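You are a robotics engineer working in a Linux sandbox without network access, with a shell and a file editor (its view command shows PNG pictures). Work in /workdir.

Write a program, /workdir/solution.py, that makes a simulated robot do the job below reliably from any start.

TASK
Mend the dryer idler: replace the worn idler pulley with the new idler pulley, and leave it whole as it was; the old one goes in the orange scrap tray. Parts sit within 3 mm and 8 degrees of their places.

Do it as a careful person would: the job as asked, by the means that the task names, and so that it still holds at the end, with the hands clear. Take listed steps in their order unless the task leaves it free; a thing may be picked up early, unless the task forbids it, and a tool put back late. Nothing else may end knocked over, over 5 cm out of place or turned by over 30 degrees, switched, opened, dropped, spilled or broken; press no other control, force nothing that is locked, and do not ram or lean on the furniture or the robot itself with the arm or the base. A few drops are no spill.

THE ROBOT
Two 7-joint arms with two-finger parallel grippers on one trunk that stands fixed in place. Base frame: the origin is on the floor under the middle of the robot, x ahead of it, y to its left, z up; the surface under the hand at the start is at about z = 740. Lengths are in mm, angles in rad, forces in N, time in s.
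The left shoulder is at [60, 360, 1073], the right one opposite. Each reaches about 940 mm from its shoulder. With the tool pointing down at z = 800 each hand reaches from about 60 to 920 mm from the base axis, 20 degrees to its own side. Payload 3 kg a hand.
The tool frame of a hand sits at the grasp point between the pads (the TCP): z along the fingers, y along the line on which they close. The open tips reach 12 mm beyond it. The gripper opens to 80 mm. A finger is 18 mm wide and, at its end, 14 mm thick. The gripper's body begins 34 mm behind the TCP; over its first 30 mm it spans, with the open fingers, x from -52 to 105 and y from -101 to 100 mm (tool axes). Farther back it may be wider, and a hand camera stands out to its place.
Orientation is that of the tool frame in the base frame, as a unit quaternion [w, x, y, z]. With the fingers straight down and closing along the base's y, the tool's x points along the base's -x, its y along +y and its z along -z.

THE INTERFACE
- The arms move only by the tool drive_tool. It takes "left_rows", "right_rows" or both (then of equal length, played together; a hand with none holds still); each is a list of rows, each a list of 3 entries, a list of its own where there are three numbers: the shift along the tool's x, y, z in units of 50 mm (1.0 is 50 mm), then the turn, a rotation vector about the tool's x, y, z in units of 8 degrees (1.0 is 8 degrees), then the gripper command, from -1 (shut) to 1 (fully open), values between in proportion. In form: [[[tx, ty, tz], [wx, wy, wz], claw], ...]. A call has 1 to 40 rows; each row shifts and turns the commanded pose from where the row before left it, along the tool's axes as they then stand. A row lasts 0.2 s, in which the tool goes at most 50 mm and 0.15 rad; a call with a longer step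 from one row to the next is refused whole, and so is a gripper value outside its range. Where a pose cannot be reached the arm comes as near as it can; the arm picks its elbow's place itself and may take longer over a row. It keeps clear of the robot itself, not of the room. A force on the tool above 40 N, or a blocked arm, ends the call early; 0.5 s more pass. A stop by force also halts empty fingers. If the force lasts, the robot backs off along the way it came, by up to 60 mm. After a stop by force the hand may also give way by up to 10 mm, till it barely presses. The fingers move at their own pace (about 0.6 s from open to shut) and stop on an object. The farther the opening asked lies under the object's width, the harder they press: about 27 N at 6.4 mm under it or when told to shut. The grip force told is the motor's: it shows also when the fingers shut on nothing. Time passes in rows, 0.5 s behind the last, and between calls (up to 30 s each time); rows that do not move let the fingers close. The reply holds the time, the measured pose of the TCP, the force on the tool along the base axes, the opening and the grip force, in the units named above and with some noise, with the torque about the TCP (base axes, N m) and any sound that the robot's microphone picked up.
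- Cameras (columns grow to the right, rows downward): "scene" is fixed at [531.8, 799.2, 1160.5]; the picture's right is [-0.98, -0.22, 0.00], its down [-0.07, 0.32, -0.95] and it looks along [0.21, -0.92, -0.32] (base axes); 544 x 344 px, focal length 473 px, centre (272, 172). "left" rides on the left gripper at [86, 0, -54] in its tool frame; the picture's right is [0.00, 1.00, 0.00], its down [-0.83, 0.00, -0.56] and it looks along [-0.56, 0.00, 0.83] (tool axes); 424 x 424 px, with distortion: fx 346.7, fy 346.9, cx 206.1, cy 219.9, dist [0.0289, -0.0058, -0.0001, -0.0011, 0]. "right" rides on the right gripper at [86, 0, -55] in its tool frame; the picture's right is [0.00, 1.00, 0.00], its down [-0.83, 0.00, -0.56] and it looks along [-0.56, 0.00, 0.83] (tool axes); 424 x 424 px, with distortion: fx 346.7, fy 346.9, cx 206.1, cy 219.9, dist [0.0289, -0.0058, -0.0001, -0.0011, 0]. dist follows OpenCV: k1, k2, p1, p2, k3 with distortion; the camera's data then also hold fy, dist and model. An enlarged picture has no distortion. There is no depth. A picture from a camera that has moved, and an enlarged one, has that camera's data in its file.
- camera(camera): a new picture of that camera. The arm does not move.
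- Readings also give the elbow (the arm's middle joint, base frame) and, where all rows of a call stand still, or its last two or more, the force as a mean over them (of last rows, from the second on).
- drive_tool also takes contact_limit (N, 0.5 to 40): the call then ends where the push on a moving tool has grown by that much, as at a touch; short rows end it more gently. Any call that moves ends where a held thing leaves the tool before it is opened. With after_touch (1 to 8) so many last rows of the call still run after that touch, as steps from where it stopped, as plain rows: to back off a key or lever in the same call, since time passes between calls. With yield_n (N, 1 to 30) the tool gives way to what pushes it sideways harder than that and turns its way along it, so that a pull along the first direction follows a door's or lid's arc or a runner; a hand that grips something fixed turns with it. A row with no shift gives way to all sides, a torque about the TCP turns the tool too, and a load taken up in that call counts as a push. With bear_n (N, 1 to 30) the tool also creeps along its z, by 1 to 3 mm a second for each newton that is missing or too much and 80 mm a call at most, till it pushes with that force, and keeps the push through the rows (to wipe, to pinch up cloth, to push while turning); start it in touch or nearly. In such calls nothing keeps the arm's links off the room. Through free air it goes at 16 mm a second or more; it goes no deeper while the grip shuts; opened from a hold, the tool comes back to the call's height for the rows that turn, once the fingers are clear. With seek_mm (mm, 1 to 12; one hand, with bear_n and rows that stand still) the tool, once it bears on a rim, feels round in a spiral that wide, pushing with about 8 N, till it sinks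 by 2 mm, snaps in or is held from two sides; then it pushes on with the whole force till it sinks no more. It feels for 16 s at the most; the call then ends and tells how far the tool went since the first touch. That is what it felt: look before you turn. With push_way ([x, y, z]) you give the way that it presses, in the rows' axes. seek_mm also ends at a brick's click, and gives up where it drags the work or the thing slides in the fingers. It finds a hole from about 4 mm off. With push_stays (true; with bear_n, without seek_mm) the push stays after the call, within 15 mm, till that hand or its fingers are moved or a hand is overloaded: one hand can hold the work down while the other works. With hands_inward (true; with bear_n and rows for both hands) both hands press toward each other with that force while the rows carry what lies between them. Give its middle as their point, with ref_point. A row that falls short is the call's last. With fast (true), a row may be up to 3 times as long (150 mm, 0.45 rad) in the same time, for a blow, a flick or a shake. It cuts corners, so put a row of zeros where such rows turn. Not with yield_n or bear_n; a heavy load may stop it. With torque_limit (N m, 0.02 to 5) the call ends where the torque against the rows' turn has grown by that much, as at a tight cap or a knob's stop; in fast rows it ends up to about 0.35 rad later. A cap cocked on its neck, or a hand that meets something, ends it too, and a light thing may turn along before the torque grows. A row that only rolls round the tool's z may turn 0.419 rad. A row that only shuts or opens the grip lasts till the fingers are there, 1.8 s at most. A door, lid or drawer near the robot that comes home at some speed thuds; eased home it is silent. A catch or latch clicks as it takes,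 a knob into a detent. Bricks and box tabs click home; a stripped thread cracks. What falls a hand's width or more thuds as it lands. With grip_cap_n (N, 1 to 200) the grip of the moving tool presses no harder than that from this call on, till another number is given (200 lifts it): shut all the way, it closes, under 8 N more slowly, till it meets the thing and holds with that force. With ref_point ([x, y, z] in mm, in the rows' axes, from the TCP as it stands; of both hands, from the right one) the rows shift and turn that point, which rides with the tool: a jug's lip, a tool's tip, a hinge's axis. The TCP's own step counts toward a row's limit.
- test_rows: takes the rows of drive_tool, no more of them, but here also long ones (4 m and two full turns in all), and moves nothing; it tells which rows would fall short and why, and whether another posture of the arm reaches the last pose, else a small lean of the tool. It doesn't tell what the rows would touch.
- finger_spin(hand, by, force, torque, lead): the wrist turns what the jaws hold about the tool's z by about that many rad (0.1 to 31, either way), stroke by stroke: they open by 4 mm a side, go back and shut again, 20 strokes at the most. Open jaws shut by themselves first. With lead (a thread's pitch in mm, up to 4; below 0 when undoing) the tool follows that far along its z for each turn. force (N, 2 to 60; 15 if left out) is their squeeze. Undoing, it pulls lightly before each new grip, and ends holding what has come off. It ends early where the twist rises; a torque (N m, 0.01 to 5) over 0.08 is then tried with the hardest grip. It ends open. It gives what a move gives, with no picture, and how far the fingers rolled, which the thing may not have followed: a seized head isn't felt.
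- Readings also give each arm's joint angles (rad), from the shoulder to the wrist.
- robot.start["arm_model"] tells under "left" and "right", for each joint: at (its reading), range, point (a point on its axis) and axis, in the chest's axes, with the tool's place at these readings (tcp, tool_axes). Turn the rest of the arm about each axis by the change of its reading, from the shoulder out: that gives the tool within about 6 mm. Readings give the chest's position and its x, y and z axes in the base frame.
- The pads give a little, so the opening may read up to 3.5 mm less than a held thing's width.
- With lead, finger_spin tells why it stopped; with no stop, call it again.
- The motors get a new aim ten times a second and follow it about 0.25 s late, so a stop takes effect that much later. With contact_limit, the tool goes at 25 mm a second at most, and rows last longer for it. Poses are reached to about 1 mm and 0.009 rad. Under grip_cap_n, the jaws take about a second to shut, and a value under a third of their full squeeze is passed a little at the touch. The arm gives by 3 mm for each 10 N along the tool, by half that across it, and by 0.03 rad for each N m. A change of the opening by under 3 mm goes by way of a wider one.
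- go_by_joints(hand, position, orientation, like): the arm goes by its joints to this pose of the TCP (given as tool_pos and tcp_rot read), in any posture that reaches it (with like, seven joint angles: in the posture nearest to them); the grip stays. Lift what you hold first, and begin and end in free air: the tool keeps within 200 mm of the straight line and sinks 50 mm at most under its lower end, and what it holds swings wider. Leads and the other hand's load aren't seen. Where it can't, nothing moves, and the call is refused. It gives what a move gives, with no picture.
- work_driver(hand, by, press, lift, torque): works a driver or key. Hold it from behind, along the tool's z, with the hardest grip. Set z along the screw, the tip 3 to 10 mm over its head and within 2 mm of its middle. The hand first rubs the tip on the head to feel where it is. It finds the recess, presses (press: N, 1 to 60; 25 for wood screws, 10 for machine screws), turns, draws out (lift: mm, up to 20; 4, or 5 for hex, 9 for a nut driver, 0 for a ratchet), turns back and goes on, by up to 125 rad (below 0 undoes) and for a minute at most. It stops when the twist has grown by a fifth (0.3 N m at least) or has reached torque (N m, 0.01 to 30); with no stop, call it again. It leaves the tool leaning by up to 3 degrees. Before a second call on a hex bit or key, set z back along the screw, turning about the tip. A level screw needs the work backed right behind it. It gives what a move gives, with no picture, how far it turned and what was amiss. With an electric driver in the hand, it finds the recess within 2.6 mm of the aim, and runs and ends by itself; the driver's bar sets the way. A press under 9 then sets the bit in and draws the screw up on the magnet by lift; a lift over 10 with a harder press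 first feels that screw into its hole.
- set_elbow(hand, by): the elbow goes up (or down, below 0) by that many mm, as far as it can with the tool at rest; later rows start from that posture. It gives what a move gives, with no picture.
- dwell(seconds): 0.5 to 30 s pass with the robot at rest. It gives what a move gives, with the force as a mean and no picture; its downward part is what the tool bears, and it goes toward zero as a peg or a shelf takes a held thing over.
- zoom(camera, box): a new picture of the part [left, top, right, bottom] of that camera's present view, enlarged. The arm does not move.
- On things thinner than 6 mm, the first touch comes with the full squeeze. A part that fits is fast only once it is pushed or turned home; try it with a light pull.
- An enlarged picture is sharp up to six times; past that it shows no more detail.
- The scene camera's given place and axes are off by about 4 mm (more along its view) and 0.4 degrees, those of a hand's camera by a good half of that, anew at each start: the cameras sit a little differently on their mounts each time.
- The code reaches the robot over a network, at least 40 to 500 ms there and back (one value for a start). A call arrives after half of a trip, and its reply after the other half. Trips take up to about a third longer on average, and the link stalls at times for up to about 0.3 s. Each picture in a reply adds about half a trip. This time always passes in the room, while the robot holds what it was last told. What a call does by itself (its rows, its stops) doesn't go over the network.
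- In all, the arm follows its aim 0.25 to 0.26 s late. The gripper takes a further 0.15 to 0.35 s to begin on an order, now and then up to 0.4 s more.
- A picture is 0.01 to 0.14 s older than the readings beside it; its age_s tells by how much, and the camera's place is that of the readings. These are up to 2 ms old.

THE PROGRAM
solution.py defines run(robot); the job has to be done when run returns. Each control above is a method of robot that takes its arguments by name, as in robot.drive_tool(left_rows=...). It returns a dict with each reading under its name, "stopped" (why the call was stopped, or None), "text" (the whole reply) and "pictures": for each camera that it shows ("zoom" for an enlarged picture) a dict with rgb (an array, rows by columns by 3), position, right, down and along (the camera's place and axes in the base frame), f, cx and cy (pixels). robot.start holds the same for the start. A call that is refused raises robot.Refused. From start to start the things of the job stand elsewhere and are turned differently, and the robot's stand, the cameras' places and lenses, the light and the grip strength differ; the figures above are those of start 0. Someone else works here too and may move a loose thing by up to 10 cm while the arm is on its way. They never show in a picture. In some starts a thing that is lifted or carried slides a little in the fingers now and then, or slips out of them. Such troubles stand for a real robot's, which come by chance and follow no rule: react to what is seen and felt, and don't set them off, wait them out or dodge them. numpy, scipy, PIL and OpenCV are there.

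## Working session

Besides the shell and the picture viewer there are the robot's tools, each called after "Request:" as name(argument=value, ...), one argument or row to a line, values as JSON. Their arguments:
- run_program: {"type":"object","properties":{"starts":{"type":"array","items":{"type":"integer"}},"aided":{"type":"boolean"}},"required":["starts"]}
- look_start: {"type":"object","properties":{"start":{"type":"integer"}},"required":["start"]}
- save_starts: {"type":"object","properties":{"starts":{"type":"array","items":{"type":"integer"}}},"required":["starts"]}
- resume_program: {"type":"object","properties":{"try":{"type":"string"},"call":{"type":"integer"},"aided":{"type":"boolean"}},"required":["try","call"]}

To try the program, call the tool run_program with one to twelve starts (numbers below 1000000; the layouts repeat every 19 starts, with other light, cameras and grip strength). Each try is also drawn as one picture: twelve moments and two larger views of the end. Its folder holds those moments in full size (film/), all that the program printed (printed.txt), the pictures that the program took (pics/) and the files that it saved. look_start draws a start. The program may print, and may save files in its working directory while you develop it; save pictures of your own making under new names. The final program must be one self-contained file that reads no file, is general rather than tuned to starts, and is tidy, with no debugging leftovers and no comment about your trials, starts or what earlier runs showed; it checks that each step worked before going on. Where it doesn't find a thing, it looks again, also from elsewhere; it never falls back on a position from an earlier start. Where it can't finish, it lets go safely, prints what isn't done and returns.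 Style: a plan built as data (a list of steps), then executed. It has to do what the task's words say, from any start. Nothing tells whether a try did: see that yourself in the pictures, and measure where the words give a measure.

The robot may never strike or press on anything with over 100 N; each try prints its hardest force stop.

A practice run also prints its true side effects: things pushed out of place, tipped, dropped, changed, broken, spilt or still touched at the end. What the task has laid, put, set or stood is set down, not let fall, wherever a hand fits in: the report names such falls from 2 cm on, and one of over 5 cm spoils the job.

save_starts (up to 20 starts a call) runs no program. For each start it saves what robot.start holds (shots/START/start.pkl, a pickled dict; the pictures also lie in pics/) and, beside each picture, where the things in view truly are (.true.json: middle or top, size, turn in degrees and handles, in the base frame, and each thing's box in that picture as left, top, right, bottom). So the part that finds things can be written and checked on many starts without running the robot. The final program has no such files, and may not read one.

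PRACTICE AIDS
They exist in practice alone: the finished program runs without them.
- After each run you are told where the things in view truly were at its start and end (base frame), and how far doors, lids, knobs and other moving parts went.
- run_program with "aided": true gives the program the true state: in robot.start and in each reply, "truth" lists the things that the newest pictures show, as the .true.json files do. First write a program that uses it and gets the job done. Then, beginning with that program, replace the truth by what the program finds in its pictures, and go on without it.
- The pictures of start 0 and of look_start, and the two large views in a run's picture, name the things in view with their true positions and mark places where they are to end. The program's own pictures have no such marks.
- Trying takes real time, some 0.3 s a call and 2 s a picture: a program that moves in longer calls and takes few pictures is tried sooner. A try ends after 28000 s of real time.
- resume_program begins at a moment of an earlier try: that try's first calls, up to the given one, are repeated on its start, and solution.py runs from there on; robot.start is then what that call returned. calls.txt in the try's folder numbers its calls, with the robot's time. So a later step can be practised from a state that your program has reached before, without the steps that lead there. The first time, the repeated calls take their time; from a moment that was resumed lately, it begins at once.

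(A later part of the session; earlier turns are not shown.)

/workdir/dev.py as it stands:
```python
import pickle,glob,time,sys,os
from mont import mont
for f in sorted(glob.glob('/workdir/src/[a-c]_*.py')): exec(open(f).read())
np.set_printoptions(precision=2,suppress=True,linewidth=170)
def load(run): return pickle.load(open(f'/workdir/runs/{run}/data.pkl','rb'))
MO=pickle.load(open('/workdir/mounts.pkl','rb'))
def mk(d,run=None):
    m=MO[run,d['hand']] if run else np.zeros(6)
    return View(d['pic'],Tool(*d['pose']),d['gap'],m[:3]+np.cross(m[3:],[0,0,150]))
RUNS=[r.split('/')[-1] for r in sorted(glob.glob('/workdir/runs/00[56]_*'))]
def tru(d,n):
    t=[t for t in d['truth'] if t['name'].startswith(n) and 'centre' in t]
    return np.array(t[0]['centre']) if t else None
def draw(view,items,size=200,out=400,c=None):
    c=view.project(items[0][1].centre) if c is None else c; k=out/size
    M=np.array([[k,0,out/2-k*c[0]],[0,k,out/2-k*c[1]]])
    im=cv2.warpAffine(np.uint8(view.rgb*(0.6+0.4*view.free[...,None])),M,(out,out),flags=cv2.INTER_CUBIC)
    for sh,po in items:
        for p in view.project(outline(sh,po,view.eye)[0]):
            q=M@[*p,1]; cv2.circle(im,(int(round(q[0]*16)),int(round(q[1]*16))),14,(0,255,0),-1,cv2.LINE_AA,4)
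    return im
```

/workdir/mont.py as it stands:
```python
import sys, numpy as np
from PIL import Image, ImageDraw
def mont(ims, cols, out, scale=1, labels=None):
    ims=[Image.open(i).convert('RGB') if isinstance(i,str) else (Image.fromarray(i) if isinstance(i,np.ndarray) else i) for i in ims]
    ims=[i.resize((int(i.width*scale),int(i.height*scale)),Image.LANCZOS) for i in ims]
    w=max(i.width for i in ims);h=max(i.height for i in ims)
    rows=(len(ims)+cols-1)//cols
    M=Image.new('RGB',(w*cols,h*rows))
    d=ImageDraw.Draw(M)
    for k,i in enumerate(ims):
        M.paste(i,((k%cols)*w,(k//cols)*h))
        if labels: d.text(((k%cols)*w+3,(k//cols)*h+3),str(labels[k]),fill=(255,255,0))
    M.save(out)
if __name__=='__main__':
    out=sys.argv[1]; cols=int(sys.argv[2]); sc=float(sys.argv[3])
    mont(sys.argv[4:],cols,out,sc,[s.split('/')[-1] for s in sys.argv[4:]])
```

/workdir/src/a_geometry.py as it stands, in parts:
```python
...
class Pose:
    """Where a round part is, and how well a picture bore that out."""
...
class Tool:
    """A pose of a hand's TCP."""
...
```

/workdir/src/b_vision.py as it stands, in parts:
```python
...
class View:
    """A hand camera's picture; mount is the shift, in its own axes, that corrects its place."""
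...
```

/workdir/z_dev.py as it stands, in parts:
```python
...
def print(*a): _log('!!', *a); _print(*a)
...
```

```bash
cd /workdir && cut -c1-200 runs/009_start0/log.txt | sed 's/stopped in row [0-9]* ([a-z]* hand): //; s/  */ /g; s/\[ /[/g'
```

```text
== find the idler
 #1 1.9 r 7 [470.6 -391.5 988. ] hd0 ln0 F [0.8, -0.2, -0.5] gap 79.9 
 #2 3.9 l 7 [581.1 -50.9 1019.1] hd-0 ln0 F [-0.8, 0.3, 0.5] gap 79.9 
 #3 PIC 0 left new [742.0, -196.0, 763.0] t0 | red [710.0, -45.0, 804.0] t0 | worn [710.0, -45.0, 784.0] t0
 find_capped_pulley [711.6 -46.4 781.4] tilt 0.0 m0.70 0.2s
== measure the idler with the left hand's camera
 #4 6.9 l 10 [706.6 -37. 865.8] hd-55 ln0 F [0.1, 1.0, 0.3] gap 79.9 
 #5 PIC 1 left new [742.0, -196.0, 763.0] t0 | red [710.0, -45.0, 804.0] t0 | worn [710.0, -45.0, 784.0] t0
 #6 10.4 l 13 [669.1 -48. 857. ] hd-0 ln24 F [0.5, 0.2, -0.3] gap 79.9 
 #7 PIC 2 left new [742.0, -196.0, 763.0] t0 | red [710.0, -45.0, 804.0] t0 | worn [710.0, -45.0, 784.0] t0
 #8 13.8 l 13 [704.5 -54.5 867.1] hd55 ln0 F [0.2, -0.1, 0.4] gap 79.9 
 #9 PIC 3 left new [742.0, -196.0, 763.0] t0 | red [710.0, -45.0, 804.0] t0 | worn [710.0, -45.0, 784.0] t0
 #10 16.6 l 10 [703.3 -46.4 866.5] hd-0 ln0 F [0.2, 0.2, -0.3] gap 79.9 
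 #11 PIC 4 left new [742.0, -196.0, 763.0] t0 | red [710.0, -45.0, 804.0] t0 | worn [710.0, -45.0, 784.0] t0
 locate_together [710.2 -44.2 783.8] [2.1 -0.3 0.2] 0.0s
== find the scrap tray
 #12 19.9 l 12 [583.5 187. 1022.5] hd0 ln0 F [0.3, 0.0, 0.8] gap 79.9 
 #13 PIC 5 left new [742.0, -196.0, 763.0] t0 | red [710.0, -45.0, 804.0] t0 | worn [710.0, -45.0, 784.0] t0
 find_tray [708.7 169.9 751.8] 0.0s
 #14 21.7 l 6 [651.2 171.8 902.2] hd0 ln0 F [0.7, -0.5, 0.8] gap 79.9 
 #15 PIC 6 left new [742.0, -196.0, 763.0] t0 | red [710.0, -45.0, 804.0] t0 | worn [710.0, -45.0, 784.0] t0
 find_tray [709.9 169.3 751.8] 0.0s
== measure the idler with the right hand's camera
 #16 24.6 l 11 [469.7 391.2 987.9] hd0 ln0 F [0.1, 0.6, 0.2] gap 79.9 
 #17 28.6 r 16 [703.1 -35.4 869.3] hd-55 ln0 F [-0.3, 0.0, 0.6] gap 79.9 
 #18 PIC 7 right new [742.0, -196.0, 763.0] t0 | red [710.0, -45.0, 804.0] t0 | worn [710.0, -45.0, 784.0] t0
 #19 32.0 r 13 [665.9 -44.1 859.4] hd0 ln24 F [0.0, -0.1, -0.1] gap 79.9 
 #20 PIC 8 right new [742.0, -196.0, 763.0] t0 | red [710.0, -45.0, 804.0] t0 | worn [710.0, -45.0, 784.0] t0
 #21 35.5 r 13 [706.3 -51. 867.9] hd55 ln0 F [0.4, -0.2, -0.4] gap 79.9 
 #22 PIC 9 right new [742.0, -196.0, 763.0] t0 | red [710.0, -45.0, 804.0] t0 | worn [710.0, -45.0, 784.0] t0
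 #23 38.1 r 9 [699.9 -44.4 870.1] hd-0 ln0 F [-0.1, -0.7, 0.1] gap 79.9 
 #24 PIC 10 right new [742.0, -196.0, 763.0] t0 | red [710.0, -45.0, 804.0] t0 | worn [710.0, -45.0, 784.0] t0
 locate_together [710.6 -44.9 784.6] [-0. -0.3 0.5] 0.0s
== find room on the board
 #25 40.5 r 8 [574.5 -96. 997.4] hd0 ln0 F [0.1, 0.4, -1.0] gap 79.9 
 #26 PIC 11 right new [742.0, -196.0, 763.0] t0 | red [710.0, -45.0, 804.0] t0 | worn [710.0, -45.0, 784.0] t0
 find_plate_heading 90.0 0.2s
== find the new pulley
 #27 42.0 r 3 [583.2 -51.4 1018.3] hd0 ln1 F [-0.4, -0.2, -0.7] gap 79.9 
 #28 PIC 12 right new [742.0, -196.0, 763.0] t0 | red [710.0, -45.0, 804.0] t0 | worn [710.0, -45.0, 784.0] t0
 find_pulley {'worn': False} [744.6 -195.4 763. ] tilt 1.1 m0.92 1.7s
 #29 46.4 r 10 [735.3 -195.5 845.7] hd0 ln0 F [-0.1, 0.5, 0.4] gap 79.9 
 #30 PIC 13 right new [742.0, -196.0, 763.0] t0 | red [710.0, -45.0, 804.0] t0 | worn [710.0, -45.0, 784.0] t0
 find_pulley {'worn': False} [743. -196.2 763.3] tilt 0.8 m0.93 0.4s
== pull off the retainer cap and lay it aside
 #31 48.8 r 7 [700. -43.9 891.2] hd0 ln0 F [1.1, -0.3, -0.3] gap 79.9 
 #32 PIC 14 right new [742.0, -196.0, 763.0] t0 | red [710.0, -45.0, 804.0] t0 | worn [710.0, -45.0, 784.0] t0
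 find_cap [710.8 -45.1 804.6] tilt 0.0 m0.00 0.9s
 #33 52.3 r 6 [711.4 -44.1 862.1] hd30 ln0 F [-0.4, 0.5, 0.5] gap 50.0 
 #34 PIC 15 right new [742.0, -196.0, 763.0] t0 | red [710.0, -45.0, 804.0] t0 | worn [710.0, -45.0, 784.0] t0
 find_cap [710.6 -45.2 804.6] tilt 0.0 m0.00 0.8s
 #35 56.0 r 11 [711.7 -44.2 810.9] hd30 ln0 F [0.3, 0.3, -0.5] gap 50.0 {'contact_limit': 6} 
 #36 PIC 16 right new [742.0, -196.0, 763.0] t0 | red [710.0, -45.0, 804.0] t0 | worn [710.0, -45.0, 784.0] t0
 find_held [710.2 -45.2 804.7] tilt 1.0 m0.79 0.4s
 #37 57.2 r 1 [709.7 -45.3 810.9] hd30 ln0 F [0.0, 0.4, -0.5] gap 50.0 
 #38 58.9 r 1 [709.5 -45.1 811.3] hd30 ln0 F [-0.7, 0.6, 2.5] gap 24.8 
 #39 60.4 r 5 [707.8 -45. 829. ] hd30 ln0 F [1.1, 0.5, 0.1] gap 24.8 ['heard: pop']
 #40 PIC 17 right new [742.0, -196.0, 763.0] t0 | red [709.0, -45.0, 821.0] t0 | worn [710.0, -45.0, 784.0] t0
 find_held [709.3 -45.1 822.2] tilt 0.5 m0.83 0.4s
 #41 63.2 r 8 [615.8 -72. 799.2] hd30 ln1 F [-0.2, 0.7, -0.5] gap 24.8 
 #42 PIC 18 right new [742.0, -196.0, 763.0] t0 | red [617.0, -71.0, 791.0] t0 | worn [710.0, -45.0, 784.0] t0
 find_held [617.4 -71.8 792. ] tilt 0.6 m0.79 0.3s
 #43 64.5 r 2 [613.1 -68.8 781.4] hd30 ln1 F [-0.3, -0.4, -0.5] gap 24.8 
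 #44 65.4 r 1 [614.8 -70.9 780.6] hd30 ln1 F [0.8, -1.0, -0.1] gap 24.8 
 #45 67.5 r 11 [615.6 -70.8 767.8] hd30 ln1 F [0.5, 0.5, -0.5] gap 24.8 {'contact_limit': 4} the force on the tool changed by as much as was asked; the 
 #46 68.6 r 1 [614.8 -70.9 768. ] hd30 ln1 F [-0.9, 0.6, 0.5] gap 37.8 
 #47 70.0 r 4 [615.3 -70.7 803. ] hd30 ln1 F [0.1, -0.3, 0.8] gap 37.8 
 #48 71.8 r 6 [608. -72. 845.6] hd0 ln0 F [-0.2, -0.7, 0.8] gap 79.9 
 #49 PIC 19 right new [742.0, -196.0, 763.0] t0 | red [617.0, -72.0, 760.0] t0 | worn [710.0, -45.0, 784.0] t0
 find_cap [617.9 -72.1 760.6] tilt 0.0 m0.00 0.9s
== lay the worn pulley in the scrap tray
 #50 76.1 r 14 [469.9 -391.6 989. ] hd0 ln0 F [-0.2, -0.5, 0.4] gap 79.9 
 #51 79.1 l 12 [651.8 169.1 901.5] hd-0 ln0 F [-0.1, 0.6, -0.1] gap 79.9 
 #52 PIC 20 left new [742.0, -196.0, 763.0] t0 | red [617.0, -72.0, 760.0] t0 | worn [710.0, -45.0, 784.0] t0
 find_tray [709.2 168.9 752.6] 0.0s
 #53 81.6 l 9 [706.7 -45.7 873.9] hd0 ln0 F [0.4, 0.0, 0.6] gap 79.9 
 #54 PIC 21 left new [742.0, -196.0, 763.0] t0 | red [617.0, -72.0, 760.0] t0 | worn [710.0, -45.0, 784.0] t0
 find_pulley {'worn': True} [710.1 -44.2 783. ] tilt 0.9 m0.92 0.3s
 #55 86.0 l 15 [707.6 -44.8 840.9] hd-90 ln0 F [0.4, 0.4, -0.3] gap 79.9 
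 #56 PIC 22 left new [742.0, -196.0, 763.0] t0 | red [617.0, -72.0, 760.0] t0 | worn [710.0, -45.0, 784.0] t0
 find_pulley {'worn': True} [709.7 -44. 784.3] tilt 0.7 m0.80 0.3s
 #57 89.0 l 10 [709.3 -43.8 791.7] hd-90 ln0 F [0.7, -0.4, 0.2] gap 79.9 {'contact_limit': 6} 
 #58 PIC 23 left new [742.0, -196.0, 763.0] t0 | red [617.0, -72.0, 760.0] t0 | worn [710.0, -45.0, 784.0] t0
 find_held [709.9 -44.7 784.3] tilt 0.3 m0.84 0.4s
 #59 90.3 l 1 [710.3 -43.8 791.7] hd-90 ln0 F [0.3, 0.6, 0.5] gap 79.9 
 #60 91.0 l 1 [710.1 -44.7 791.8] hd-90 ln0 F [0.4, 0.3, 0.6] gap 79.9 
 #61 92.9 l 1 [709.7 -45.1 791.8] hd-90 ln0 F [0.2, 0.6, -0.1] gap 54.6 
 #62 95.7 l 11 [710.4 -44.7 834.5] hd-90 ln0 F [-0.6, -1.2, -1.0] gap 54.6 
 #63 PIC 24 left new [742.0, -196.0, 763.0] t0 | red [617.0, -72.0, 760.0] t0 | worn [710.0, -44.0, 827.0] t0
 find_held [710.2 -44.7 826.6] tilt 0.1 m0.83 0.4s
 #64 100.0 l 16 [708.2 168.9 802.9] hd-50 ln0 F [1.3, 0.8, -0.1] gap 54.6 
 #65 PIC 25 left new [742.0, -196.0, 763.0] t0 | red [617.0, -72.0, 760.0] t0 | worn [708.0, 169.0, 795.0] t0
 find_held [708.3 168.9 795.1] tilt 0.2 m0.85 0.4s
 #66 101.4 l 2 [709.1 169.7 788.8] hd-50 ln0 F [1.1, 0.1, 0.7] gap 54.6 
 #67 103.4 l 11 [711.7 168.2 775. ] hd-50 ln0 F [0.9, 0.9, 0.1] gap 54.6 {'contact_limit': 4} the force on the tool changed by as much as was asked; the c 
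 #68 104.6 l 1 [711.5 168.5 774.9] hd-50 ln0 F [0.5, 0.3, 0.8] gap 68.2 
 #69 106.0 l 4 [710.7 168.3 809.2] hd-50 ln0 F [-0.2, -0.8, -0.7] gap 68.2 
 #70 108.4 l 9 [701.9 169.7 853. ] hd0 ln0 F [0.1, 0.0, -0.3] gap 79.9 
 #71 PIC 26 left new [742.0, -196.0, 763.0] t0 | red [617.0, -72.0, 760.0] t0 | worn [711.0, 169.0, 767.0] t0
 find_pulley {'worn': True} [710.9 169.6 767.6] tilt 1.1 m0.81 0.3s
== put the new pulley on the shaft
 #72 111.9 l 13 [473.9 392.3 989.9] hd-0 ln0 F [0.9, -0.3, 0.3] gap 79.9 
 #73 115.1 r 13 [731.8 -198.4 846.1] hd-0 ln0 F [-0.6, -0.5, 1.0] gap 79.9 
 #74 PIC 27 right new [742.0, -196.0, 763.0] t0 | red [617.0, -72.0, 760.0] t0 | worn [711.0, 169.0, 767.0] t0
 find_pulley {'worn': False} [743.2 -196. 763.3] tilt 1.0 m0.93 0.3s
 #75 117.0 r 3 [744.4 -194.1 822.6] hd10 ln0 F [-0.4, -0.3, 0.7] gap 79.9 
 #76 PIC 28 right new [742.0, -196.0, 763.0] t0 | red [617.0, -72.0, 760.0] t0 | worn [711.0, 169.0, 767.0] t0
 find_pulley {'worn': False} [742.8 -196. 763.4] tilt 0.5 m0.88 0.3s
 #77 120.1 r 11 [743.9 -196.6 770. ] hd10 ln0 F [1.0, -0.9, 0.8] gap 79.9 {'contact_limit': 6} 
 #78 PIC 29 right new [742.0, -196.0, 763.0] t0 | red [617.0, -72.0, 760.0] t0 | worn [711.0, 169.0, 767.0] t0
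 find_held [742.7 -195.9 763.7] tilt 0.2 m0.89 0.4s
 #79 121.4 r 1 [742. -196.9 771.4] hd10 ln0 F [-1.0, -1.1, -0.5] gap 79.9 
 #80 122.1 r 1 [742.4 -195.9 772.2] hd10 ln0 F [0.7, 0.5, -0.2] gap 79.9 
 #81 123.8 r 1 [742.4 -195.9 772.2] hd10 ln0 F [-0.6, -0.2, -0.3] gap 54.5 
 #82 126.0 r 8 [743.4 -194.5 805.5] hd10 ln0 F [-0.3, 0.2, 0.7] gap 54.5 
 #83 PIC 30 right new [743.0, -195.0, 796.0] t0 | red [617.0, -72.0, 760.0] t0 | worn [711.0, 169.0, 767.0] t0
 find_held [743.4 -194.9 796.8] tilt 0.1 m0.87 0.4s
 #84 130.1 r 15 [708. 0.3 834.2] hd90 ln0 F [-0.6, 0.0, -0.8] gap 54.5 
 #85 PIC 31 right new [708.0, 0.0, 825.0] t0 | red [617.0, -72.0, 760.0] t0 | worn [711.0, 169.0, 767.0] t0
 find_held [708.4 -0.6 825.6] tilt 0.4 m0.90 0.4s
 find_shaft [710.4 -44.9 784.6] tilt 0.0 m0.72 0.0s
 #86 132.0 r 4 [712.8 -43.9 831.1] hd90 ln0 F [0.2, 0.4, -1.0] gap 54.5 
 #87 132.7 r 1 [710.1 -44.4 830.4] hd90 ln0 F [0.3, -0.7, -0.2] gap 54.5 
 #88 133.6 r 1 [709.9 -44.3 830.7] hd90 ln1 F [-1.1, -0.6, -0.5] gap 54.5 
 #89 PIC 32 right new [710.0, -45.0, 822.0] t0 | red [617.0, -72.0, 760.0] t0 | worn [711.0, 169.0, 767.0] t0
 find_held [710.1 -45.3 822.4] tilt 0.4 m0.89 0.4s
 #90 138.4 r 17 [709.8 -43.8 793.4] hd90 ln1 F [1.0, -2.9, -0.2] gap 54.5 {'contact_limit': 8} the force on the tool changed by as much as was asked; the 
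 #91 139.6 r 1 [708.3 -42.9 793.3] hd90 ln1 F [0.6, 0.0, -0.2] gap 68.5 
 #92 140.9 r 4 [708.3 -43.9 826.8] hd90 ln1 F [0.0, 0.0, -0.9] gap 68.5 
 #93 144.7 r 15 [700.8 -43.2 871.6] hd0 ln0 F [-0.4, 0.2, 0.3] gap 79.8 
 #94 PIC 33 right new [709.0, -44.0, 784.0] t0 | red [617.0, -72.0, 760.0] t0 | worn [711.0, 169.0, 767.0] t0
 find_pulley {'worn': False} [709.5 -44.8 784.8] tilt 0.2 m0.93 0.3s
== press the retainer cap back on
 #95 146.6 r 5 [609. -72.4 846.9] hd0 ln0 F [0.7, -0.1, 0.6] gap 79.8 
 #96 PIC 34 right new [709.0, -44.0, 784.0] t0 | red [617.0, -72.0, 760.0] t0 | worn [711.0, 169.0, 767.0] t0
 find_cap [617.8 -71.9 760.6] tilt 0.0 m0.00 0.8s
 #97 150.1 r 6 [617.7 -73.1 815.9] hd30 ln0 F [0.2, 1.1, 0.4] gap 50.1 
 #98 PIC 35 right new [709.0, -44.0, 784.0] t0 | red [617.0, -72.0, 760.0] t0 | worn [711.0, 169.0, 767.0] t0
 find_cap [617.8 -71.7 760.6] tilt 0.0 m0.00 0.8s
 #99 153.8 r 10 [618.6 -72.9 768.4] hd30 ln0 F [-0.8, 0.6, -0.5] gap 50.1 {'contact_limit': 6} 
 #100 PIC 36 right new [709.0, -44.0, 784.0] t0 | red [617.0, -72.0, 760.0] t0 | worn [711.0, 169.0, 767.0] t0
 find_held [617.7 -71.9 760.8] tilt 0.5 m0.82 0.3s
 #101 154.9 r 1 [617.1 -71.3 767.5] hd30 ln0 F [-0.4, 0.1, -0.2] gap 50.1 
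 #102 156.3 r 1 [617.1 -71.3 767.5] hd30 ln0 F [-0.2, 0.5, 0.8] gap 25.2 
 #103 158.5 r 8 [616.4 -71.2 799.5] hd30 ln0 F [0.3, 0.3, -0.2] gap 25.2 
 #104 PIC 37 right new [709.0, -44.0, 784.0] t0 | red [616.0, -71.0, 793.0] t0 | worn [711.0, 169.0, 767.0] t0
 find_held [616.7 -71.9 793.7] tilt 0.4 m0.83 0.3s
 #105 161.7 r 11 [747.5 -20.5 828.8] hd30 ln0 F [-0.2, 0.2, 0.3] gap 25.2 
 #106 PIC 38 right new [709.0, -44.0, 784.0] t0 | red [747.0, -21.0, 822.0] t0 | worn [711.0, 169.0, 767.0] t0
 find_held [747.8 -21. 822.6] tilt 0.5 m0.89 0.3s
 find_shaft [710. -45. 784.8] tilt 0.0 m0.93 0.0s
 #107 163.5 r 4 [710. -43.3 825.1] hd30 ln0 F [-0.3, 0.7, 1.6] gap 25.2 
 #108 164.2 r 1 [710.2 -43.9 825.4] hd30 ln1 F [0.6, 0.0, 0.1] gap 25.2 
 #109 165.0 r 1 [710.4 -45. 825.5] hd30 ln0 F [-0.1, 0.7, -0.2] gap 25.2 
 #110 165.7 r 1 [710.5 -45.1 825.6] hd30 ln0 F [-0.1, -0.6, 0.0] gap 25.2 
 #111 PIC 39 right new [709.0, -44.0, 784.0] t0 | red [710.0, -45.0, 819.0] t0 | worn [711.0, 169.0, 767.0] t0
 find_held [711.1 -45.6 819.2] tilt 0.8 m0.82 0.3s
 #112 168.6 r 8 [710.3 -45.1 811.8] hd30 ln0 F [-0.2, 1.9, 1.3] gap 25.2 {'contact_limit': 8} the force on the tool changed by as much as was asked; the 
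 #113 171.2 r 10 [710.1 -44.7 810.6] hd30 ln1 F [-8.3, 0.3, 15.7] gap 25.2 {'bear_n': 18} ['heard: snap']
 #114 172.7 r 1 [710.1 -44.8 810.5] hd30 ln0 F [-0.4, 0.1, -0.6] gap 38.3 
 #115 174.1 r 4 [712. -46.5 834.7] hd30 ln0 F [0.8, -0.5, 0.8] gap 38.3 
 #116 176.3 r 6 [700.8 -45.7 890. ] hd-0 ln0 F [0.2, 0.0, -0.4] gap 79.7 
 #117 PIC 40 right new [710.0, -44.0, 784.0] t0 | red [710.0, -45.0, 804.0] t0 | worn [711.0, 169.0, 767.0] t0
 find_cap [710.1 -45. 804.6] tilt 0.0 m0.00 0.9s
== inspect the work
 #118 181.0 r 16 [471.7 -391.1 993.2] hd0 ln0 F [0.2, -0.4, 1.1] gap 79.7 
 #119 184.5 l 11 [653.1 172.8 904.7] hd0 ln0 F [0.3, -0.6, -0.5] gap 79.9 
 #120 PIC 41 left new [710.0, -44.0, 784.0] t0 | red [710.0, -45.0, 804.0] t0 | worn [711.0, 169.0, 767.0] t0
 find_tray [709. 169. 752.6] 0.0s
 #121 186.9 l 4 [702.8 168. 852.2] hd-0 ln0 F [-0.3, -1.5, 0.8] gap 79.9 
 #122 PIC 42 left new [710.0, -44.0, 784.0] t0 | red [710.0, -45.0, 804.0] t0 | worn [711.0, 169.0, 767.0] t0
 find_pulley {'worn': True} [710.9 170. 767.7] tilt 0.9 m0.80 0.3s
 #123 189.7 l 9 [699.1 -45.8 871. ] hd-0 ln0 F [0.1, -0.4, 0.1] gap 79.9 
 #124 PIC 43 left new [710.0, -44.0, 784.0] t0 | red [710.0, -45.0, 804.0] t0 | worn [711.0, 169.0, 767.0] t0
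 find_shaft [709.2 -44.2 784.7] tilt 0.0 m0.78 0.1s
== take the hands clear
 #125 194.1 l 18 [469.5 389.3 986.5] hd0 ln0 F [-0.1, -0.1, 0.6] gap 79.9 
!! The new pulley is on the idler under its cap, and the worn one is in the scrap tray.
```

View /workdir/runs/009_start0/film.png

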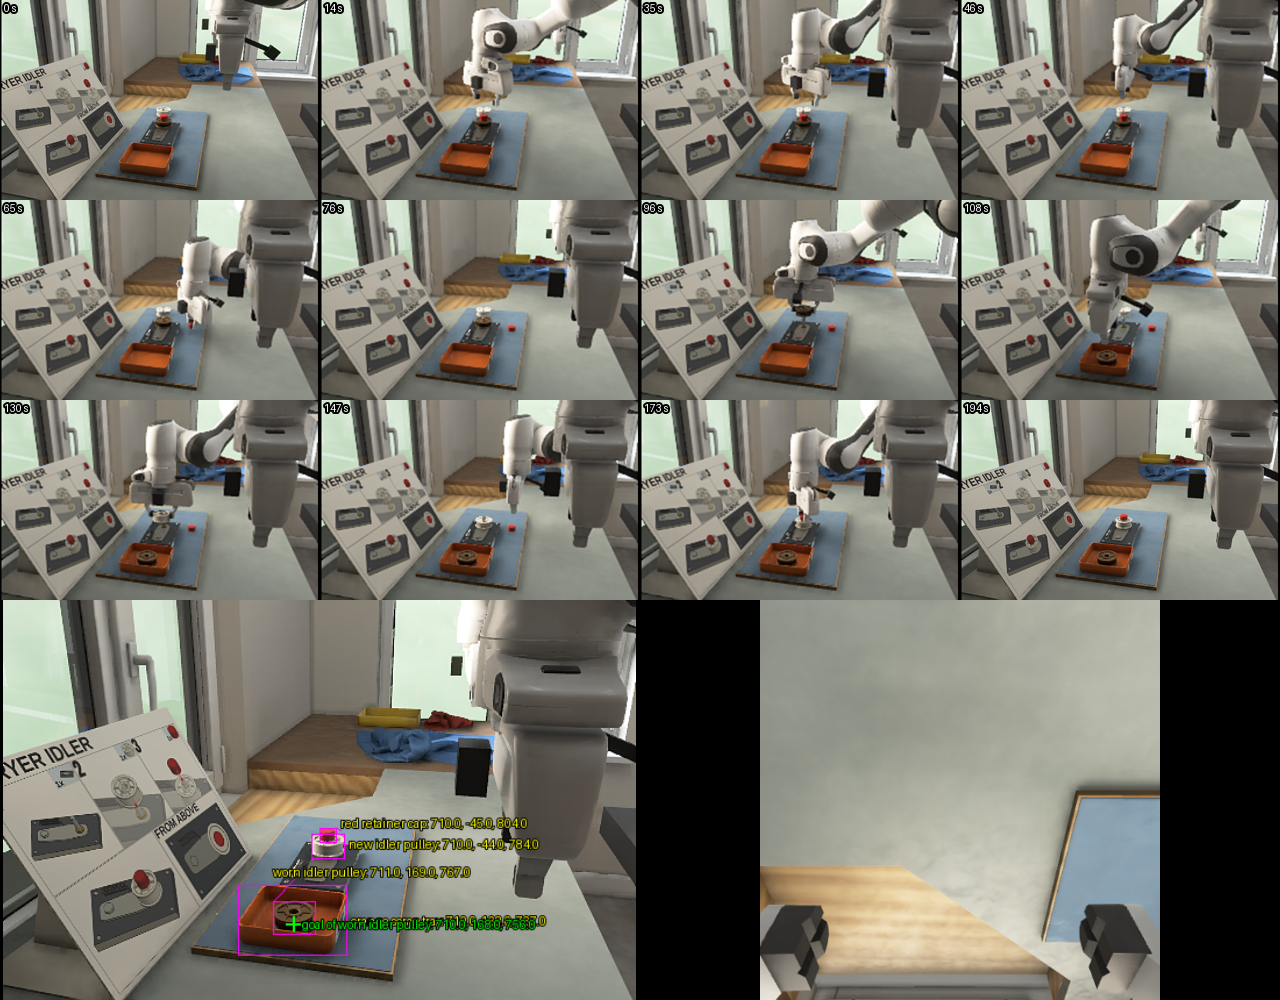

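```bash
cd /workdir && cat > summ.py <<'E'
import sys,glob,re
for d in sorted(glob.glob(f'runs/{sys.argv[1]}_*'),key=lambda d:int(d.split('start')[1])):
    try: L=open(d+'/log.txt').read().split('\n')
    except FileNotFoundError: print(d,'no log'); continue
    calls=sum(l.startswith('  #') for l in L)
    print(d[5:],calls,'calls','seek',sum('seek_mm' in l for l in L),'None',[l.split()[0][5:] for l in L if l.startswith('     find') and ' None ' in l],'sounds',re.findall(r"heard: ([^']*)",'\n'.join(L)))
    for l in L:
        if l.startswith('!!') and 'The new pulley is on' not in l: print('    ',l[:170])
E
cat > lg.sh <<'E'
#!/bin/sh
# lg.sh run fromcall tocall
awk -v a="$2" -v b="$3" '/^  #/{n=substr($1,2)+0} n>=a&&n<=b' /workdir/runs/$1/log.txt | sed 's/stopped in row [0-9]* ([a-z]* hand): //; s/  */ /g; s/\[ /[/g; s/\.0\([],]\)/\1/g; s/the force on the tool changed.*/TOUCH/' | cut -c1-220
E
chmod +x lg.sh
cat > pv.py <<'E'
from dev import *
run=sys.argv[1]; D=load(run); ims=[]; lab=[]
for i in map(int,sys.argv[2:]):
    d=D[i]; v=View(d['pic'],Tool(*d['pose']),d['gap'],d['mount'])
    ims.append(draw(v,[(globals()[s],Pose(c,a)) for _,s,c,a in d['found']],424,424,c=np.array([212,212]))); lab.append(i)
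mont(ims,min(4,len(ims)),'v/a.png',0.9,lab)
E
```

```text
(no output)
```

Request:
run_program(
  starts=[39,40,41,42,43,44,45,46,48,49,52,35],
  aided=true,
)

```text
start 39: the program ran to its end; ended at 230 s after 122 calls; force stops 0; side effects: none; picture: runs/010_start39/film.png
truly, at the start (base frame, mm): new idler pulley middle [718.0, -161.0, 763.0], turned -164.0 degrees; red retainer cap middle [710.0, 5.0, 804.0], turned -90.0 degrees; worn idler pulley middle [710.0, 5.0, 784.0], turned -90.0 degrees; scrap tray top [710.0, 218.0, 756.0], turned -90.0 degrees; orange scrap tray middle [710.0, 218.0, 767.0], turned -90.0 degrees; idler arm middle [710.0, 40.0, 778.0], turned -90.0 degrees; idler job board middle [700.0, 40.0, 746.0], turned -90.0 degrees
truly, at the end (base frame, mm): new idler pulley middle [710.0, 5.0, 784.0], turned -90.0 degrees; red retainer cap middle [710.0, 5.0, 804.0], turned -40.0 degrees; worn idler pulley middle [710.0, 219.0, 767.0], turned -50.0 degrees; scrap tray top [710.0, 218.0, 756.0], turned -90.0 degrees; orange scrap tray middle [710.0, 218.0, 767.0], turned -90.0 degrees
truly, parts that move: second window handle turns from 0 (shut) to 90 (open) degrees: 0 at the start, 0 to 0 on the way, 0 at the end
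The new pulley is on the idler under its cap, and the worn one is in the scrap tray.

start 40: the program ran to its end; ended at 224 s after 128 calls; force stops 0; side effects: none; picture: runs/010_start40/film.png
truly, at the start (base frame, mm): new idler pulley middle [656.0, -263.0, 763.0], turned 70.0 degrees; red retainer cap middle [760.0, -95.0, 804.0], turned -90.0 degrees; worn idler pulley middle [760.0, -95.0, 784.0], turned -90.0 degrees; scrap tray top [760.0, 118.0, 756.0], turned -90.0 degrees; orange scrap tray middle [760.0, 118.0, 767.0], turned -90.0 degrees; idler arm middle [760.0, -60.0, 778.0], turned -90.0 degrees; idler job board middle [750.0, -60.0, 746.0], turned -90.0 degrees
truly, at the end (base frame, mm): new idler pulley middle [760.0, -95.0, 784.0], turned 140.0 degrees; red retainer cap middle [760.0, -95.0, 804.0], turned -30.0 degrees; worn idler pulley middle [760.0, 118.0, 767.0], turned -130.0 degrees; scrap tray top [760.0, 118.0, 756.0], turned -90.0 degrees
The new pulley is on the idler under its cap, and the worn one is in the scrap tray.

start 41: the program ran to its end; ended at 190 s after 120 calls; force stops 0; side effects: none; picture: runs/010_start41/film.png
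truly, at the start (base frame, mm): new idler pulley middle [552.0, -26.0, 763.0], turned 7.0 degrees; red retainer cap middle [660.0, 55.0, 804.0], turned -90.0 degrees; worn idler pulley middle [660.0, 55.0, 784.0], turned -90.0 degrees; scrap tray top [660.0, 268.0, 756.0], turned -90.0 degrees; orange scrap tray middle [660.0, 268.0, 767.0], turned -90.0 degrees; idler arm middle [660.0, 90.0, 778.0], turned -90.0 degrees; idler job board middle [650.0, 90.0, 746.0], turned -90.0 degrees
truly, at the end (base frame, mm): new idler pulley middle [659.0, 55.0, 784.0], turned -44.0 degrees; red retainer cap middle [659.0, 55.0, 804.0], turned -90.0 degrees; worn idler pulley middle [662.0, 269.0, 767.0], turned -50.0 degrees; scrap tray top [660.0, 268.0, 756.0], turned -90.0 degrees; orange scrap tray middle [660.0, 268.0, 767.0], turned -90.0 degrees; idler arm middle [659.0, 90.0, 778.0], turned -90.0 degrees; idler job board middle [650.0, 90.0, 746.0], turned -90.0 degrees
The new pulley is on the idler under its cap, and the worn one is in the scrap tray.

start 42: the program ran to its end; ended at 217 s after 123 calls; force stops 0; side effects: none; picture: runs/010_start42/film.png
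truly, at the start (base frame, mm): new idler pulley middle [709.0, -178.0, 763.0], turned 102.0 degrees; red retainer cap middle [660.0, 5.0, 804.0], turned -90.0 degrees; worn idler pulley middle [660.0, 5.0, 784.0], turned -90.0 degrees; scrap tray top [660.0, 218.0, 756.0], turned -90.0 degrees; orange scrap tray middle [660.0, 218.0, 767.0], turned -90.0 degrees; idler arm middle [660.0, 40.0, 778.0], turned -90.0 degrees; idler job board middle [650.0, 40.0, 746.0], turned -90.0 degrees; idler leaflet middle [920.0, 146.0, 873.0], turned -87.0 degrees
truly, at the end (base frame, mm): new idler pulley middle [660.0, 5.0, 784.0], turned 172.0 degrees; red retainer cap middle [660.0, 5.0, 804.0], turned -90.0 degrees; orange scrap tray middle [660.0, 218.0, 767.0], turned -90.0 degrees
The new pulley is on the idler under its cap, and the worn one is in the scrap tray.

start 43: the program ran to its end; ended at 250 s after 124 calls; force stops 0; side effects: none; picture: runs/010_start43/film.png
truly, at the start (base frame, mm): new idler pulley middle [659.0, -56.0, 763.0], turned -178.0 degrees; red retainer cap middle [760.0, -45.0, 804.0], turned -90.0 degrees; worn idler pulley middle [760.0, -45.0, 784.0], turned -90.0 degrees; scrap tray top [760.0, 168.0, 756.0], turned -90.0 degrees; orange scrap tray middle [760.0, 168.0, 767.0], turned -90.0 degrees; idler arm middle [760.0, -10.0, 778.0], turned -90.0 degrees; idler job board middle [750.0, -10.0, 746.0], turned -90.0 degrees
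truly, at the end (base frame, mm): new idler pulley middle [760.0, -45.0, 784.0], turned -97.0 degrees; red retainer cap middle [760.0, -45.0, 804.0], turned -9.0 degrees; worn idler pulley middle [760.0, 170.0, 767.0], turned -50.0 degrees; orange scrap tray middle [760.0, 168.0, 767.0], turned -90.0 degrees
The new pulley is on the idler under its cap, and the worn one is in the scrap tray.

start 44: the program ran to its end; ended at 219 s after 142 calls; force stops 0; side effects: none; picture: runs/010_start44/film.png
truly, at the start (base frame, mm): new idler pulley middle [617.0, -280.0, 763.0], turned -56.0 degrees; red retainer cap middle [660.0, -145.0, 804.0], turned -90.0 degrees; worn idler pulley middle [660.0, -145.0, 784.0], turned -90.0 degrees; scrap tray top [660.0, 68.0, 756.0], turned -90.0 degrees; orange scrap tray middle [660.0, 68.0, 767.0], turned -90.0 degrees; idler leaflet middle [913.0, 27.0, 873.0], turned -93.0 degrees; idler arm middle [660.0, -110.0, 778.0], turned -90.0 degrees; idler job board middle [650.0, -110.0, 746.0], turned -90.0 degrees
truly, at the end (base frame, mm): new idler pulley middle [660.0, -145.0, 784.0], turned 23.0 degrees; red retainer cap middle [660.0, -145.0, 804.0], turned -88.0 degrees; worn idler pulley middle [659.0, 70.0, 767.0], turned -130.0 degrees; scrap tray top [660.0, 68.0, 756.0], turned -90.0 degrees; idler arm middle [660.0, -110.0, 778.0], turned -90.0 degrees; idler job board middle [650.0, -110.0, 746.0], turned -90.0 degrees; orange scrap tray middle [660.0, 68.0, 767.0], turned -90.0 degrees
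While trying to put the new pulley on the shaft: the new pulley slipped out of the fingers.
The new pulley is on the idler under its cap, and the worn one is in the scrap tray.

start 45: the program ran to its end; ended at 243 s after 125 calls; force stops 0; side effects: none; picture: runs/010_start45/film.png
truly, at the start (base frame, mm): new idler pulley middle [696.0, -165.0, 762.0], turned 11.0 degrees; red retainer cap middle [710.0, 55.0, 804.0], turned -90.0 degrees; worn idler pulley middle [710.0, 55.0, 784.0], turned -90.0 degrees; scrap tray top [710.0, 268.0, 756.0], turned -90.0 degrees; orange scrap tray middle [710.0, 268.0, 767.0], turned -90.0 degrees; idler arm middle [710.0, 90.0, 778.0], turned -90.0 degrees; idler job board middle [700.0, 90.0, 746.0], turned -90.0 degrees
truly, at the end (base frame, mm): new idler pulley middle [710.0, 55.0, 784.0], turned 173.0 degrees; red retainer cap middle [710.0, 55.0, 804.0], turned -8.0 degrees; worn idler pulley middle [714.0, 270.0, 767.0], turned -50.0 degrees; scrap tray top [710.0, 268.0, 756.0], turned -90.0 degrees; orange scrap tray middle [710.0, 268.0, 767.0], turned -90.0 degrees; idler arm middle [710.0, 90.0, 778.0], turned -90.0 degrees; idler job board middle [700.0, 90.0, 746.0], turned -90.0 degrees
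The new pulley is on the idler under its cap, and the worn one is in the scrap tray.

start 46: the program ran to its end; ended at 270 s after 126 calls; force stops 0; side effects: none; picture: runs/010_start46/film.png
truly, at the start (base frame, mm): new idler pulley middle [751.0, -153.0, 763.0], turned 69.0 degrees; red retainer cap middle [760.0, -45.0, 804.0], turned -90.0 degrees; worn idler pulley middle [760.0, -45.0, 784.0], turned -90.0 degrees; scrap tray top [760.0, 168.0, 756.0], turned -90.0 degrees; orange scrap tray middle [760.0, 168.0, 767.0], turned -90.0 degrees; idler arm middle [760.0, -10.0, 778.0], turned -90.0 degrees; idler job board middle [750.0, -10.0, 746.0], turned -90.0 degrees
truly, at the end (base frame, mm): new idler pulley middle [760.0, -45.0, 784.0], turned 110.0 degrees; red retainer cap middle [760.0, -45.0, 804.0], turned -150.0 degrees; worn idler pulley middle [761.0, 169.0, 767.0], turned -60.0 degrees; scrap tray top [760.0, 168.0, 756.0], turned -90.0 degrees; orange scrap tray middle [760.0, 168.0, 767.0], turned -90.0 degrees
The new pulley is on the idler under its cap, and the worn one is in the scrap tray.

start 48: the program ran to its end; ended at 196 s after 121 calls; force stops 0; side effects: none; picture: runs/010_start48/film.png
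truly, at the start (base frame, mm): new idler pulley middle [699.0, -249.0, 763.0], turned -117.0 degrees; red retainer cap middle [710.0, -45.0, 804.0], turned -90.0 degrees; worn idler pulley middle [710.0, -45.0, 784.0], turned -90.0 degrees; scrap tray top [710.0, 168.0, 756.0], turned -90.0 degrees; orange scrap tray middle [710.0, 168.0, 767.0], turned -90.0 degrees; idler arm middle [710.0, -10.0, 778.0], turned -90.0 degrees; idler job board middle [700.0, -10.0, 746.0], turned -90.0 degrees
truly, at the end (base frame, mm): new idler pulley middle [710.0, -44.0, 784.0], turned -37.0 degrees; red retainer cap middle [710.0, -45.0, 804.0], turned -90.0 degrees; worn idler pulley middle [710.0, 169.0, 767.0], turned -50.0 degrees; scrap tray top [710.0, 168.0, 756.0], turned -90.0 degrees; orange scrap tray middle [710.0, 168.0, 767.0], turned -90.0 degrees
The new pulley is on the idler under its cap, and the worn one is in the scrap tray.

start 49: the program ran to its end; ended at 250 s after 133 calls; force stops 0; side effects: none; picture: runs/010_start49/film.png
truly, at the start (base frame, mm): new idler pulley middle [662.0, -134.0, 763.0], turned 10.0 degrees; red retainer cap middle [760.0, 5.0, 804.0], turned -90.0 degrees; worn idler pulley middle [760.0, 5.0, 784.0], turned -90.0 degrees; scrap tray top [760.0, 218.0, 756.0], turned -90.0 degrees; orange scrap tray middle [760.0, 218.0, 767.0], turned -90.0 degrees; idler arm middle [760.0, 40.0, 778.0], turned -90.0 degrees; idler job board middle [750.0, 40.0, 746.0], turned -90.0 degrees
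truly, at the end (base frame, mm): new idler pulley middle [759.0, 5.0, 784.0], turned 70.0 degrees; red retainer cap middle [760.0, 5.0, 804.0], turned -5.0 degrees; worn idler pulley middle [759.0, 218.0, 767.0], turned -50.0 degrees; orange scrap tray middle [760.0, 218.0, 767.0], turned -90.0 degrees
The new pulley is on the idler under its cap, and the worn one is in the scrap tray.

start 52: the program ran to its end; ended at 249 s after 152 calls; force stops 0; side effects: none; picture: runs/010_start52/film.png
truly, at the start (base frame, mm): new idler pulley middle [782.0, -289.0, 763.0], turned -168.0 degrees; red retainer cap middle [760.0, -95.0, 804.0], turned -90.0 degrees; worn idler pulley middle [760.0, -95.0, 784.0], turned -90.0 degrees; scrap tray top [760.0, 118.0, 756.0], turned -90.0 degrees; orange scrap tray middle [760.0, 118.0, 767.0], turned -90.0 degrees; idler arm middle [760.0, -60.0, 778.0], turned -90.0 degrees; idler job board middle [750.0, -60.0, 746.0], turned -90.0 degrees
truly, at the end (base frame, mm): new idler pulley middle [760.0, -95.0, 784.0], turned 93.0 degrees; red retainer cap middle [760.0, -95.0, 804.0], turned -40.0 degrees; worn idler pulley middle [760.0, 118.0, 767.0], turned -59.0 degrees; scrap tray top [760.0, 118.0, 756.0], turned -90.0 degrees
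While trying to put the new pulley on the shaft: the new pulley slipped out of the fingers.
The new pulley is on the idler under its cap, and the worn one is in the scrap tray.

start 35: the program ran to its end; ended at 256 s after 128 calls; force stops 0; side effects: none; picture: runs/010_start35/film.png
truly, at the start (base frame, mm): new idler pulley middle [694.0, -216.0, 761.0], turned 95.0 degrees; red retainer cap middle [660.0, 5.0, 804.0], turned -90.0 degrees; worn idler pulley middle [660.0, 5.0, 784.0], turned -90.0 degrees; scrap tray top [660.0, 218.0, 756.0], turned -90.0 degrees; orange scrap tray middle [660.0, 218.0, 767.0], turned -90.0 degrees; idler arm middle [660.0, 40.0, 778.0], turned -90.0 degrees; idler job board middle [650.0, 40.0, 746.0], turned -90.0 degrees
truly, at the end (base frame, mm): new idler pulley middle [659.0, 5.0, 784.0], turned 95.0 degrees; red retainer cap middle [659.0, 5.0, 804.0], turned -94.0 degrees; worn idler pulley middle [661.0, 218.0, 767.0], turned -50.0 degrees; scrap tray top [660.0, 218.0, 756.0], turned -90.0 degrees; orange scrap tray middle [660.0, 218.0, 767.0], turned -90.0 degrees
The new pulley is on the idler under its cap, and the worn one is in the scrap tray.
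```

```bash
cd /workdir && ls summ.py lg.sh pv.py && python summ.py 010
```

```text
lg.sh
pv.py
summ.py
010_start35 128 calls seek 0 None ['pulley'] sounds ['pop', 'snap']
010_start39 122 calls seek 0 None [] sounds ['pop', 'snap']
010_start40 128 calls seek 1 None [] sounds ['pop', 'snap']
010_start41 120 calls seek 0 None [] sounds ['pop', 'snap']
010_start42 123 calls seek 0 None [] sounds ['pop', 'snap']
010_start43 124 calls seek 0 None [] sounds ['pop', 'snap']
010_start44 142 calls seek 0 None ['held'] sounds ['pop', 'snap']
     !! While trying to put the new pulley on the shaft: the new pulley slipped out of the fingers.
010_start45 125 calls seek 1 None [] sounds ['pop', 'snap']
010_start46 126 calls seek 0 None [] sounds ['pop', 'snap']
010_start48 121 calls seek 1 None [] sounds ['pop', 'snap']
010_start49 133 calls seek 0 None [] sounds ['pop', 'snap']
010_start52 152 calls seek 0 None [] sounds ['pop', 'snap']
     !! While trying to put the new pulley on the shaft: the new pulley slipped out of the fingers.
```

```bash
cd /workdir && for r in 010_start44 010_start52; do n=$(grep -B3 'slipped' runs/$r/log.txt | grep '#' | tail -1 | awk '{print substr($1,2)}'); echo $r $n; ./lg.sh $r $((n-6)) $((n+14)); done
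```

```text
010_start44 89
 #83 131.9 r 10 [619.7 -279.3 770.8] hd10 ln0 F [-0.5, 0.2, -1.2] gap 79.9 {'contact_limit': 6} 
 #84 PIC 29 right new [617, -280, 763] t0 | red [563, -145, 760] t0 | worn [659, 70, 767] t0
 find_held [617.5 -280.3 762.9] tilt 0.2 m0.91 0.4s
 #85 133.1 r 1 [617. -280.1 771.1] hd10 ln0 F [-0.2, -0.3, 0] gap 79.9 
 #86 134.8 r 1 [616.9 -280.2 771. ] hd10 ln0 F [-0.5, 0.5, -0.3] gap 55.3 
 #87 137.1 r 9 [617.6 -280.9 804.5] hd10 ln0 F [0, -0.9, -0.6] gap 56.3 
 #88 PIC 30 right new [618, -282, 764] t3 | red [563, -145, 760] t0 | worn [659, 70, 767] t0
 find_held None 0.3s
 #89 138.3 r 14 [617.4 -281.8 804.6] hd10 ln0 F [0.7, -0.1, -0.9] gap 0.0 the held thing left the tool; the commanded pose is now the 
!! While trying to put the new pulley on the shaft: the new pulley slipped out of the fingers.
 #90 139.5 r 1 [617.4 -281.8 804.6] hd10 ln0 F [0.2, 0.2, -0.7] gap 12.0 
 #91 140.3 r 1 [616.2 -281.4 811. ] hd10 ln0 F [0.6, -0.3, -0.8] gap 12.0 
 #92 141.9 r 3 [609.5 -279.7 857.6] hd-0 ln0 F [0.7, -0.5, -0.5] gap 79.9 
 #93 PIC 31 right new [618, -283, 763] t0 | red [563, -145, 760] t0 | worn [659, 70, 767] t0
 find_pulley {'worn': False} [619.2 -283.3 762.8] tilt 1.0 m0.94 0.3s
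 #94 143.9 r 3 [619.1 -283.9 823.2] hd10 ln0 F [0.1, 0.1, 0.1] gap 79.9 
 #95 PIC 32 right new [618, -283, 763] t0 | red [563, -145, 760] t0 | worn [659, 70, 767] t0
 find_pulley {'worn': False} [618.9 -283.1 763.3] tilt 0.5 m0.89 0.3s
 #96 147.1 r 11 [618.6 -284.8 769.9] hd10 ln0 F [-0.1, 0.1, -0.6] gap 79.9 {'contact_limit': 6} 
 #97 PIC 33 right new [618, -283, 763] t0 | red [563, -145, 760] t0 | worn [659, 70, 767] t0
 find_held [618.7 -283.6 763. ] tilt 0.3 m0.90 0.4s
 #98 148.3 r 1 [619.5 -283.2 771.1] hd10 ln0 F [0.2, -0.5, -0.3] gap 79.9 
 #99 150.0 r 1 [619.2 -283.7 770.9] hd10 ln0 F [-0.6, 0.8, 0.1] gap 55.4 
 #100 152.3 r 9 [618.8 -283.6 802. ] hd10 ln0 F [-0.8, -0.3, -1.1] gap 55.4 
 #101 PIC 34 right new [618, -284, 794] t0 | red [563, -145, 760] t0 | worn [659, 70, 767] t0
 find_held [618. -284.1 794.3] tilt 0.2 m0.90 0.3s
 #102 156.2 r 14 [658.9 -98.2 835.7] hd90 ln0 F [0.4, 0.7, -1.1] gap 55.4 
 #103 PIC 35 right new [659, -99, 827] t0 | red [563, -145, 760] t0 | worn [659, 70, 767] t0
 find_held [659.5 -99.8 827.8] tilt 0.3 m0.90 0.3s
 find_shaft [660.7 -144.6 784. ] tilt 0.0 m0.60 0.0s
010_start52 90
 #84 140.0 r 1 [783. -288.7 772.6] hd10 ln0 F [0.6, -1.3, -0.2] gap 80.0 
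 #85 141.9 r 1 [783. -288.8 772.6] hd10 ln0 F [-0.5, -0.2, 0.1] gap 54.3 
 #86 144.1 r 8 [783.1 -289. 804.8] hd10 ln0 F [-0.4, -0.3, -0.9] gap 54.3 
 #87 PIC 30 right new [782, -289, 795] t0 | red [665, -120, 760] t0 | worn [760, 118, 767] t0
 find_held [782.5 -289.5 796. ] tilt 0.2 m0.89 0.3s
 #88 148.7 r 18 [761.9 -50.4 834.1] hd90 ln0 F [0.8, -0.5, -0.6] gap 54.3 
 #89 PIC 31 right new [762, -51, 825] t0 | red [665, -120, 760] t0 | worn [760, 118, 767] t0
 find_held [761.6 -51.6 825.3] tilt 0.3 m0.81 0.5s
 find_shaft [759.8 -94.9 784.4] tilt 0.0 m0.62 0.0s
 #90 151.2 r 4 [760. -94. 831.5] hd90 ln1 F [-0.2, 0.3, -0.3] gap 2.0 
!! While trying to put the new pulley on the shaft: the new pulley slipped out of the fingers.
 #91 152.2 r 1 [760.2 -94.3 831.6] hd90 ln1 F [-0.2, -0.6, -0.1] gap 14.2 
 #92 153.0 r 1 [759. -93.6 834.4] hd90 ln1 F [-1, -0.2, 0.8] gap 14.2 
 #93 157.2 r 15 [750.3 -95.8 883.3] hd0 ln0 F [-0.9, 0.9, -0.2] gap 80.0 
 #94 PIC 32 right new [757, -30, 783] t173 | red [665, -120, 760] t0 | worn [760, 118, 767] t0
 find_pulley {'worn': False} [756.2 -30.9 784.3] tilt 7.3 m0.87 1.8s
 #95 160.5 r 4 [748. -29.8 870.9] hd0 ln0 F [-0.9, 0.1, -0.1] gap 80.0 
 #96 PIC 33 right new [757, -30, 783] t173 | red [665, -120, 760] t0 | worn [760, 118, 767] t0
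 find_pulley {'worn': False} [756.4 -30.2 784.2] tilt 7.0 m0.90 0.3s
 #97 164.7 r 14 [756.3 -38.3 841.3] hd80 ln7 F [-1.4, 1, 0.3] gap 80.0 
 #98 PIC 34 right new [757, -30, 783] t173 | red [665, -120, 760] t0 | worn [760, 118, 767] t0
 find_pulley {'worn': False} [756.7 -31.3 783.9] tilt 6.7 m0.85 0.3s
 #99 167.7 r 10 [755.5 -31.2 792. ] hd80 ln7 F [-0.9, 0.4, -0.2] gap 80.0 {'contact_limit': 6} 
 #100 PIC 35 right new [757, -30, 783] t173 | red [665, -120, 760] t0 | worn [760, 118, 767] t0
 find_held [756.6 -30.6 783.9] tilt 6.7 m0.84 0.3s
 #101 169.0 r 1 [756.3 -32.1 791.3] hd80 ln7 F [0.1, 0.6, 0.3] gap 80.0 
 #102 170.7 r 1 [756.8 -32.4 791. ] hd80 ln7 F [-0.4, -0.2, 0.5] gap 54.5 
 #103 172.1 r 4 [756.9 -32.3 806.9] hd80 ln7 F [0.6, -0.4, 0] gap 54.5 
 #104 PIC 36 right new [757, -30, 799] t173 | red [665, -120, 760] t0 | worn [760, 118, 767] t0
 find_held [756.8 -30.7 799.1] tilt 6.5 m0.81 0.4s
```

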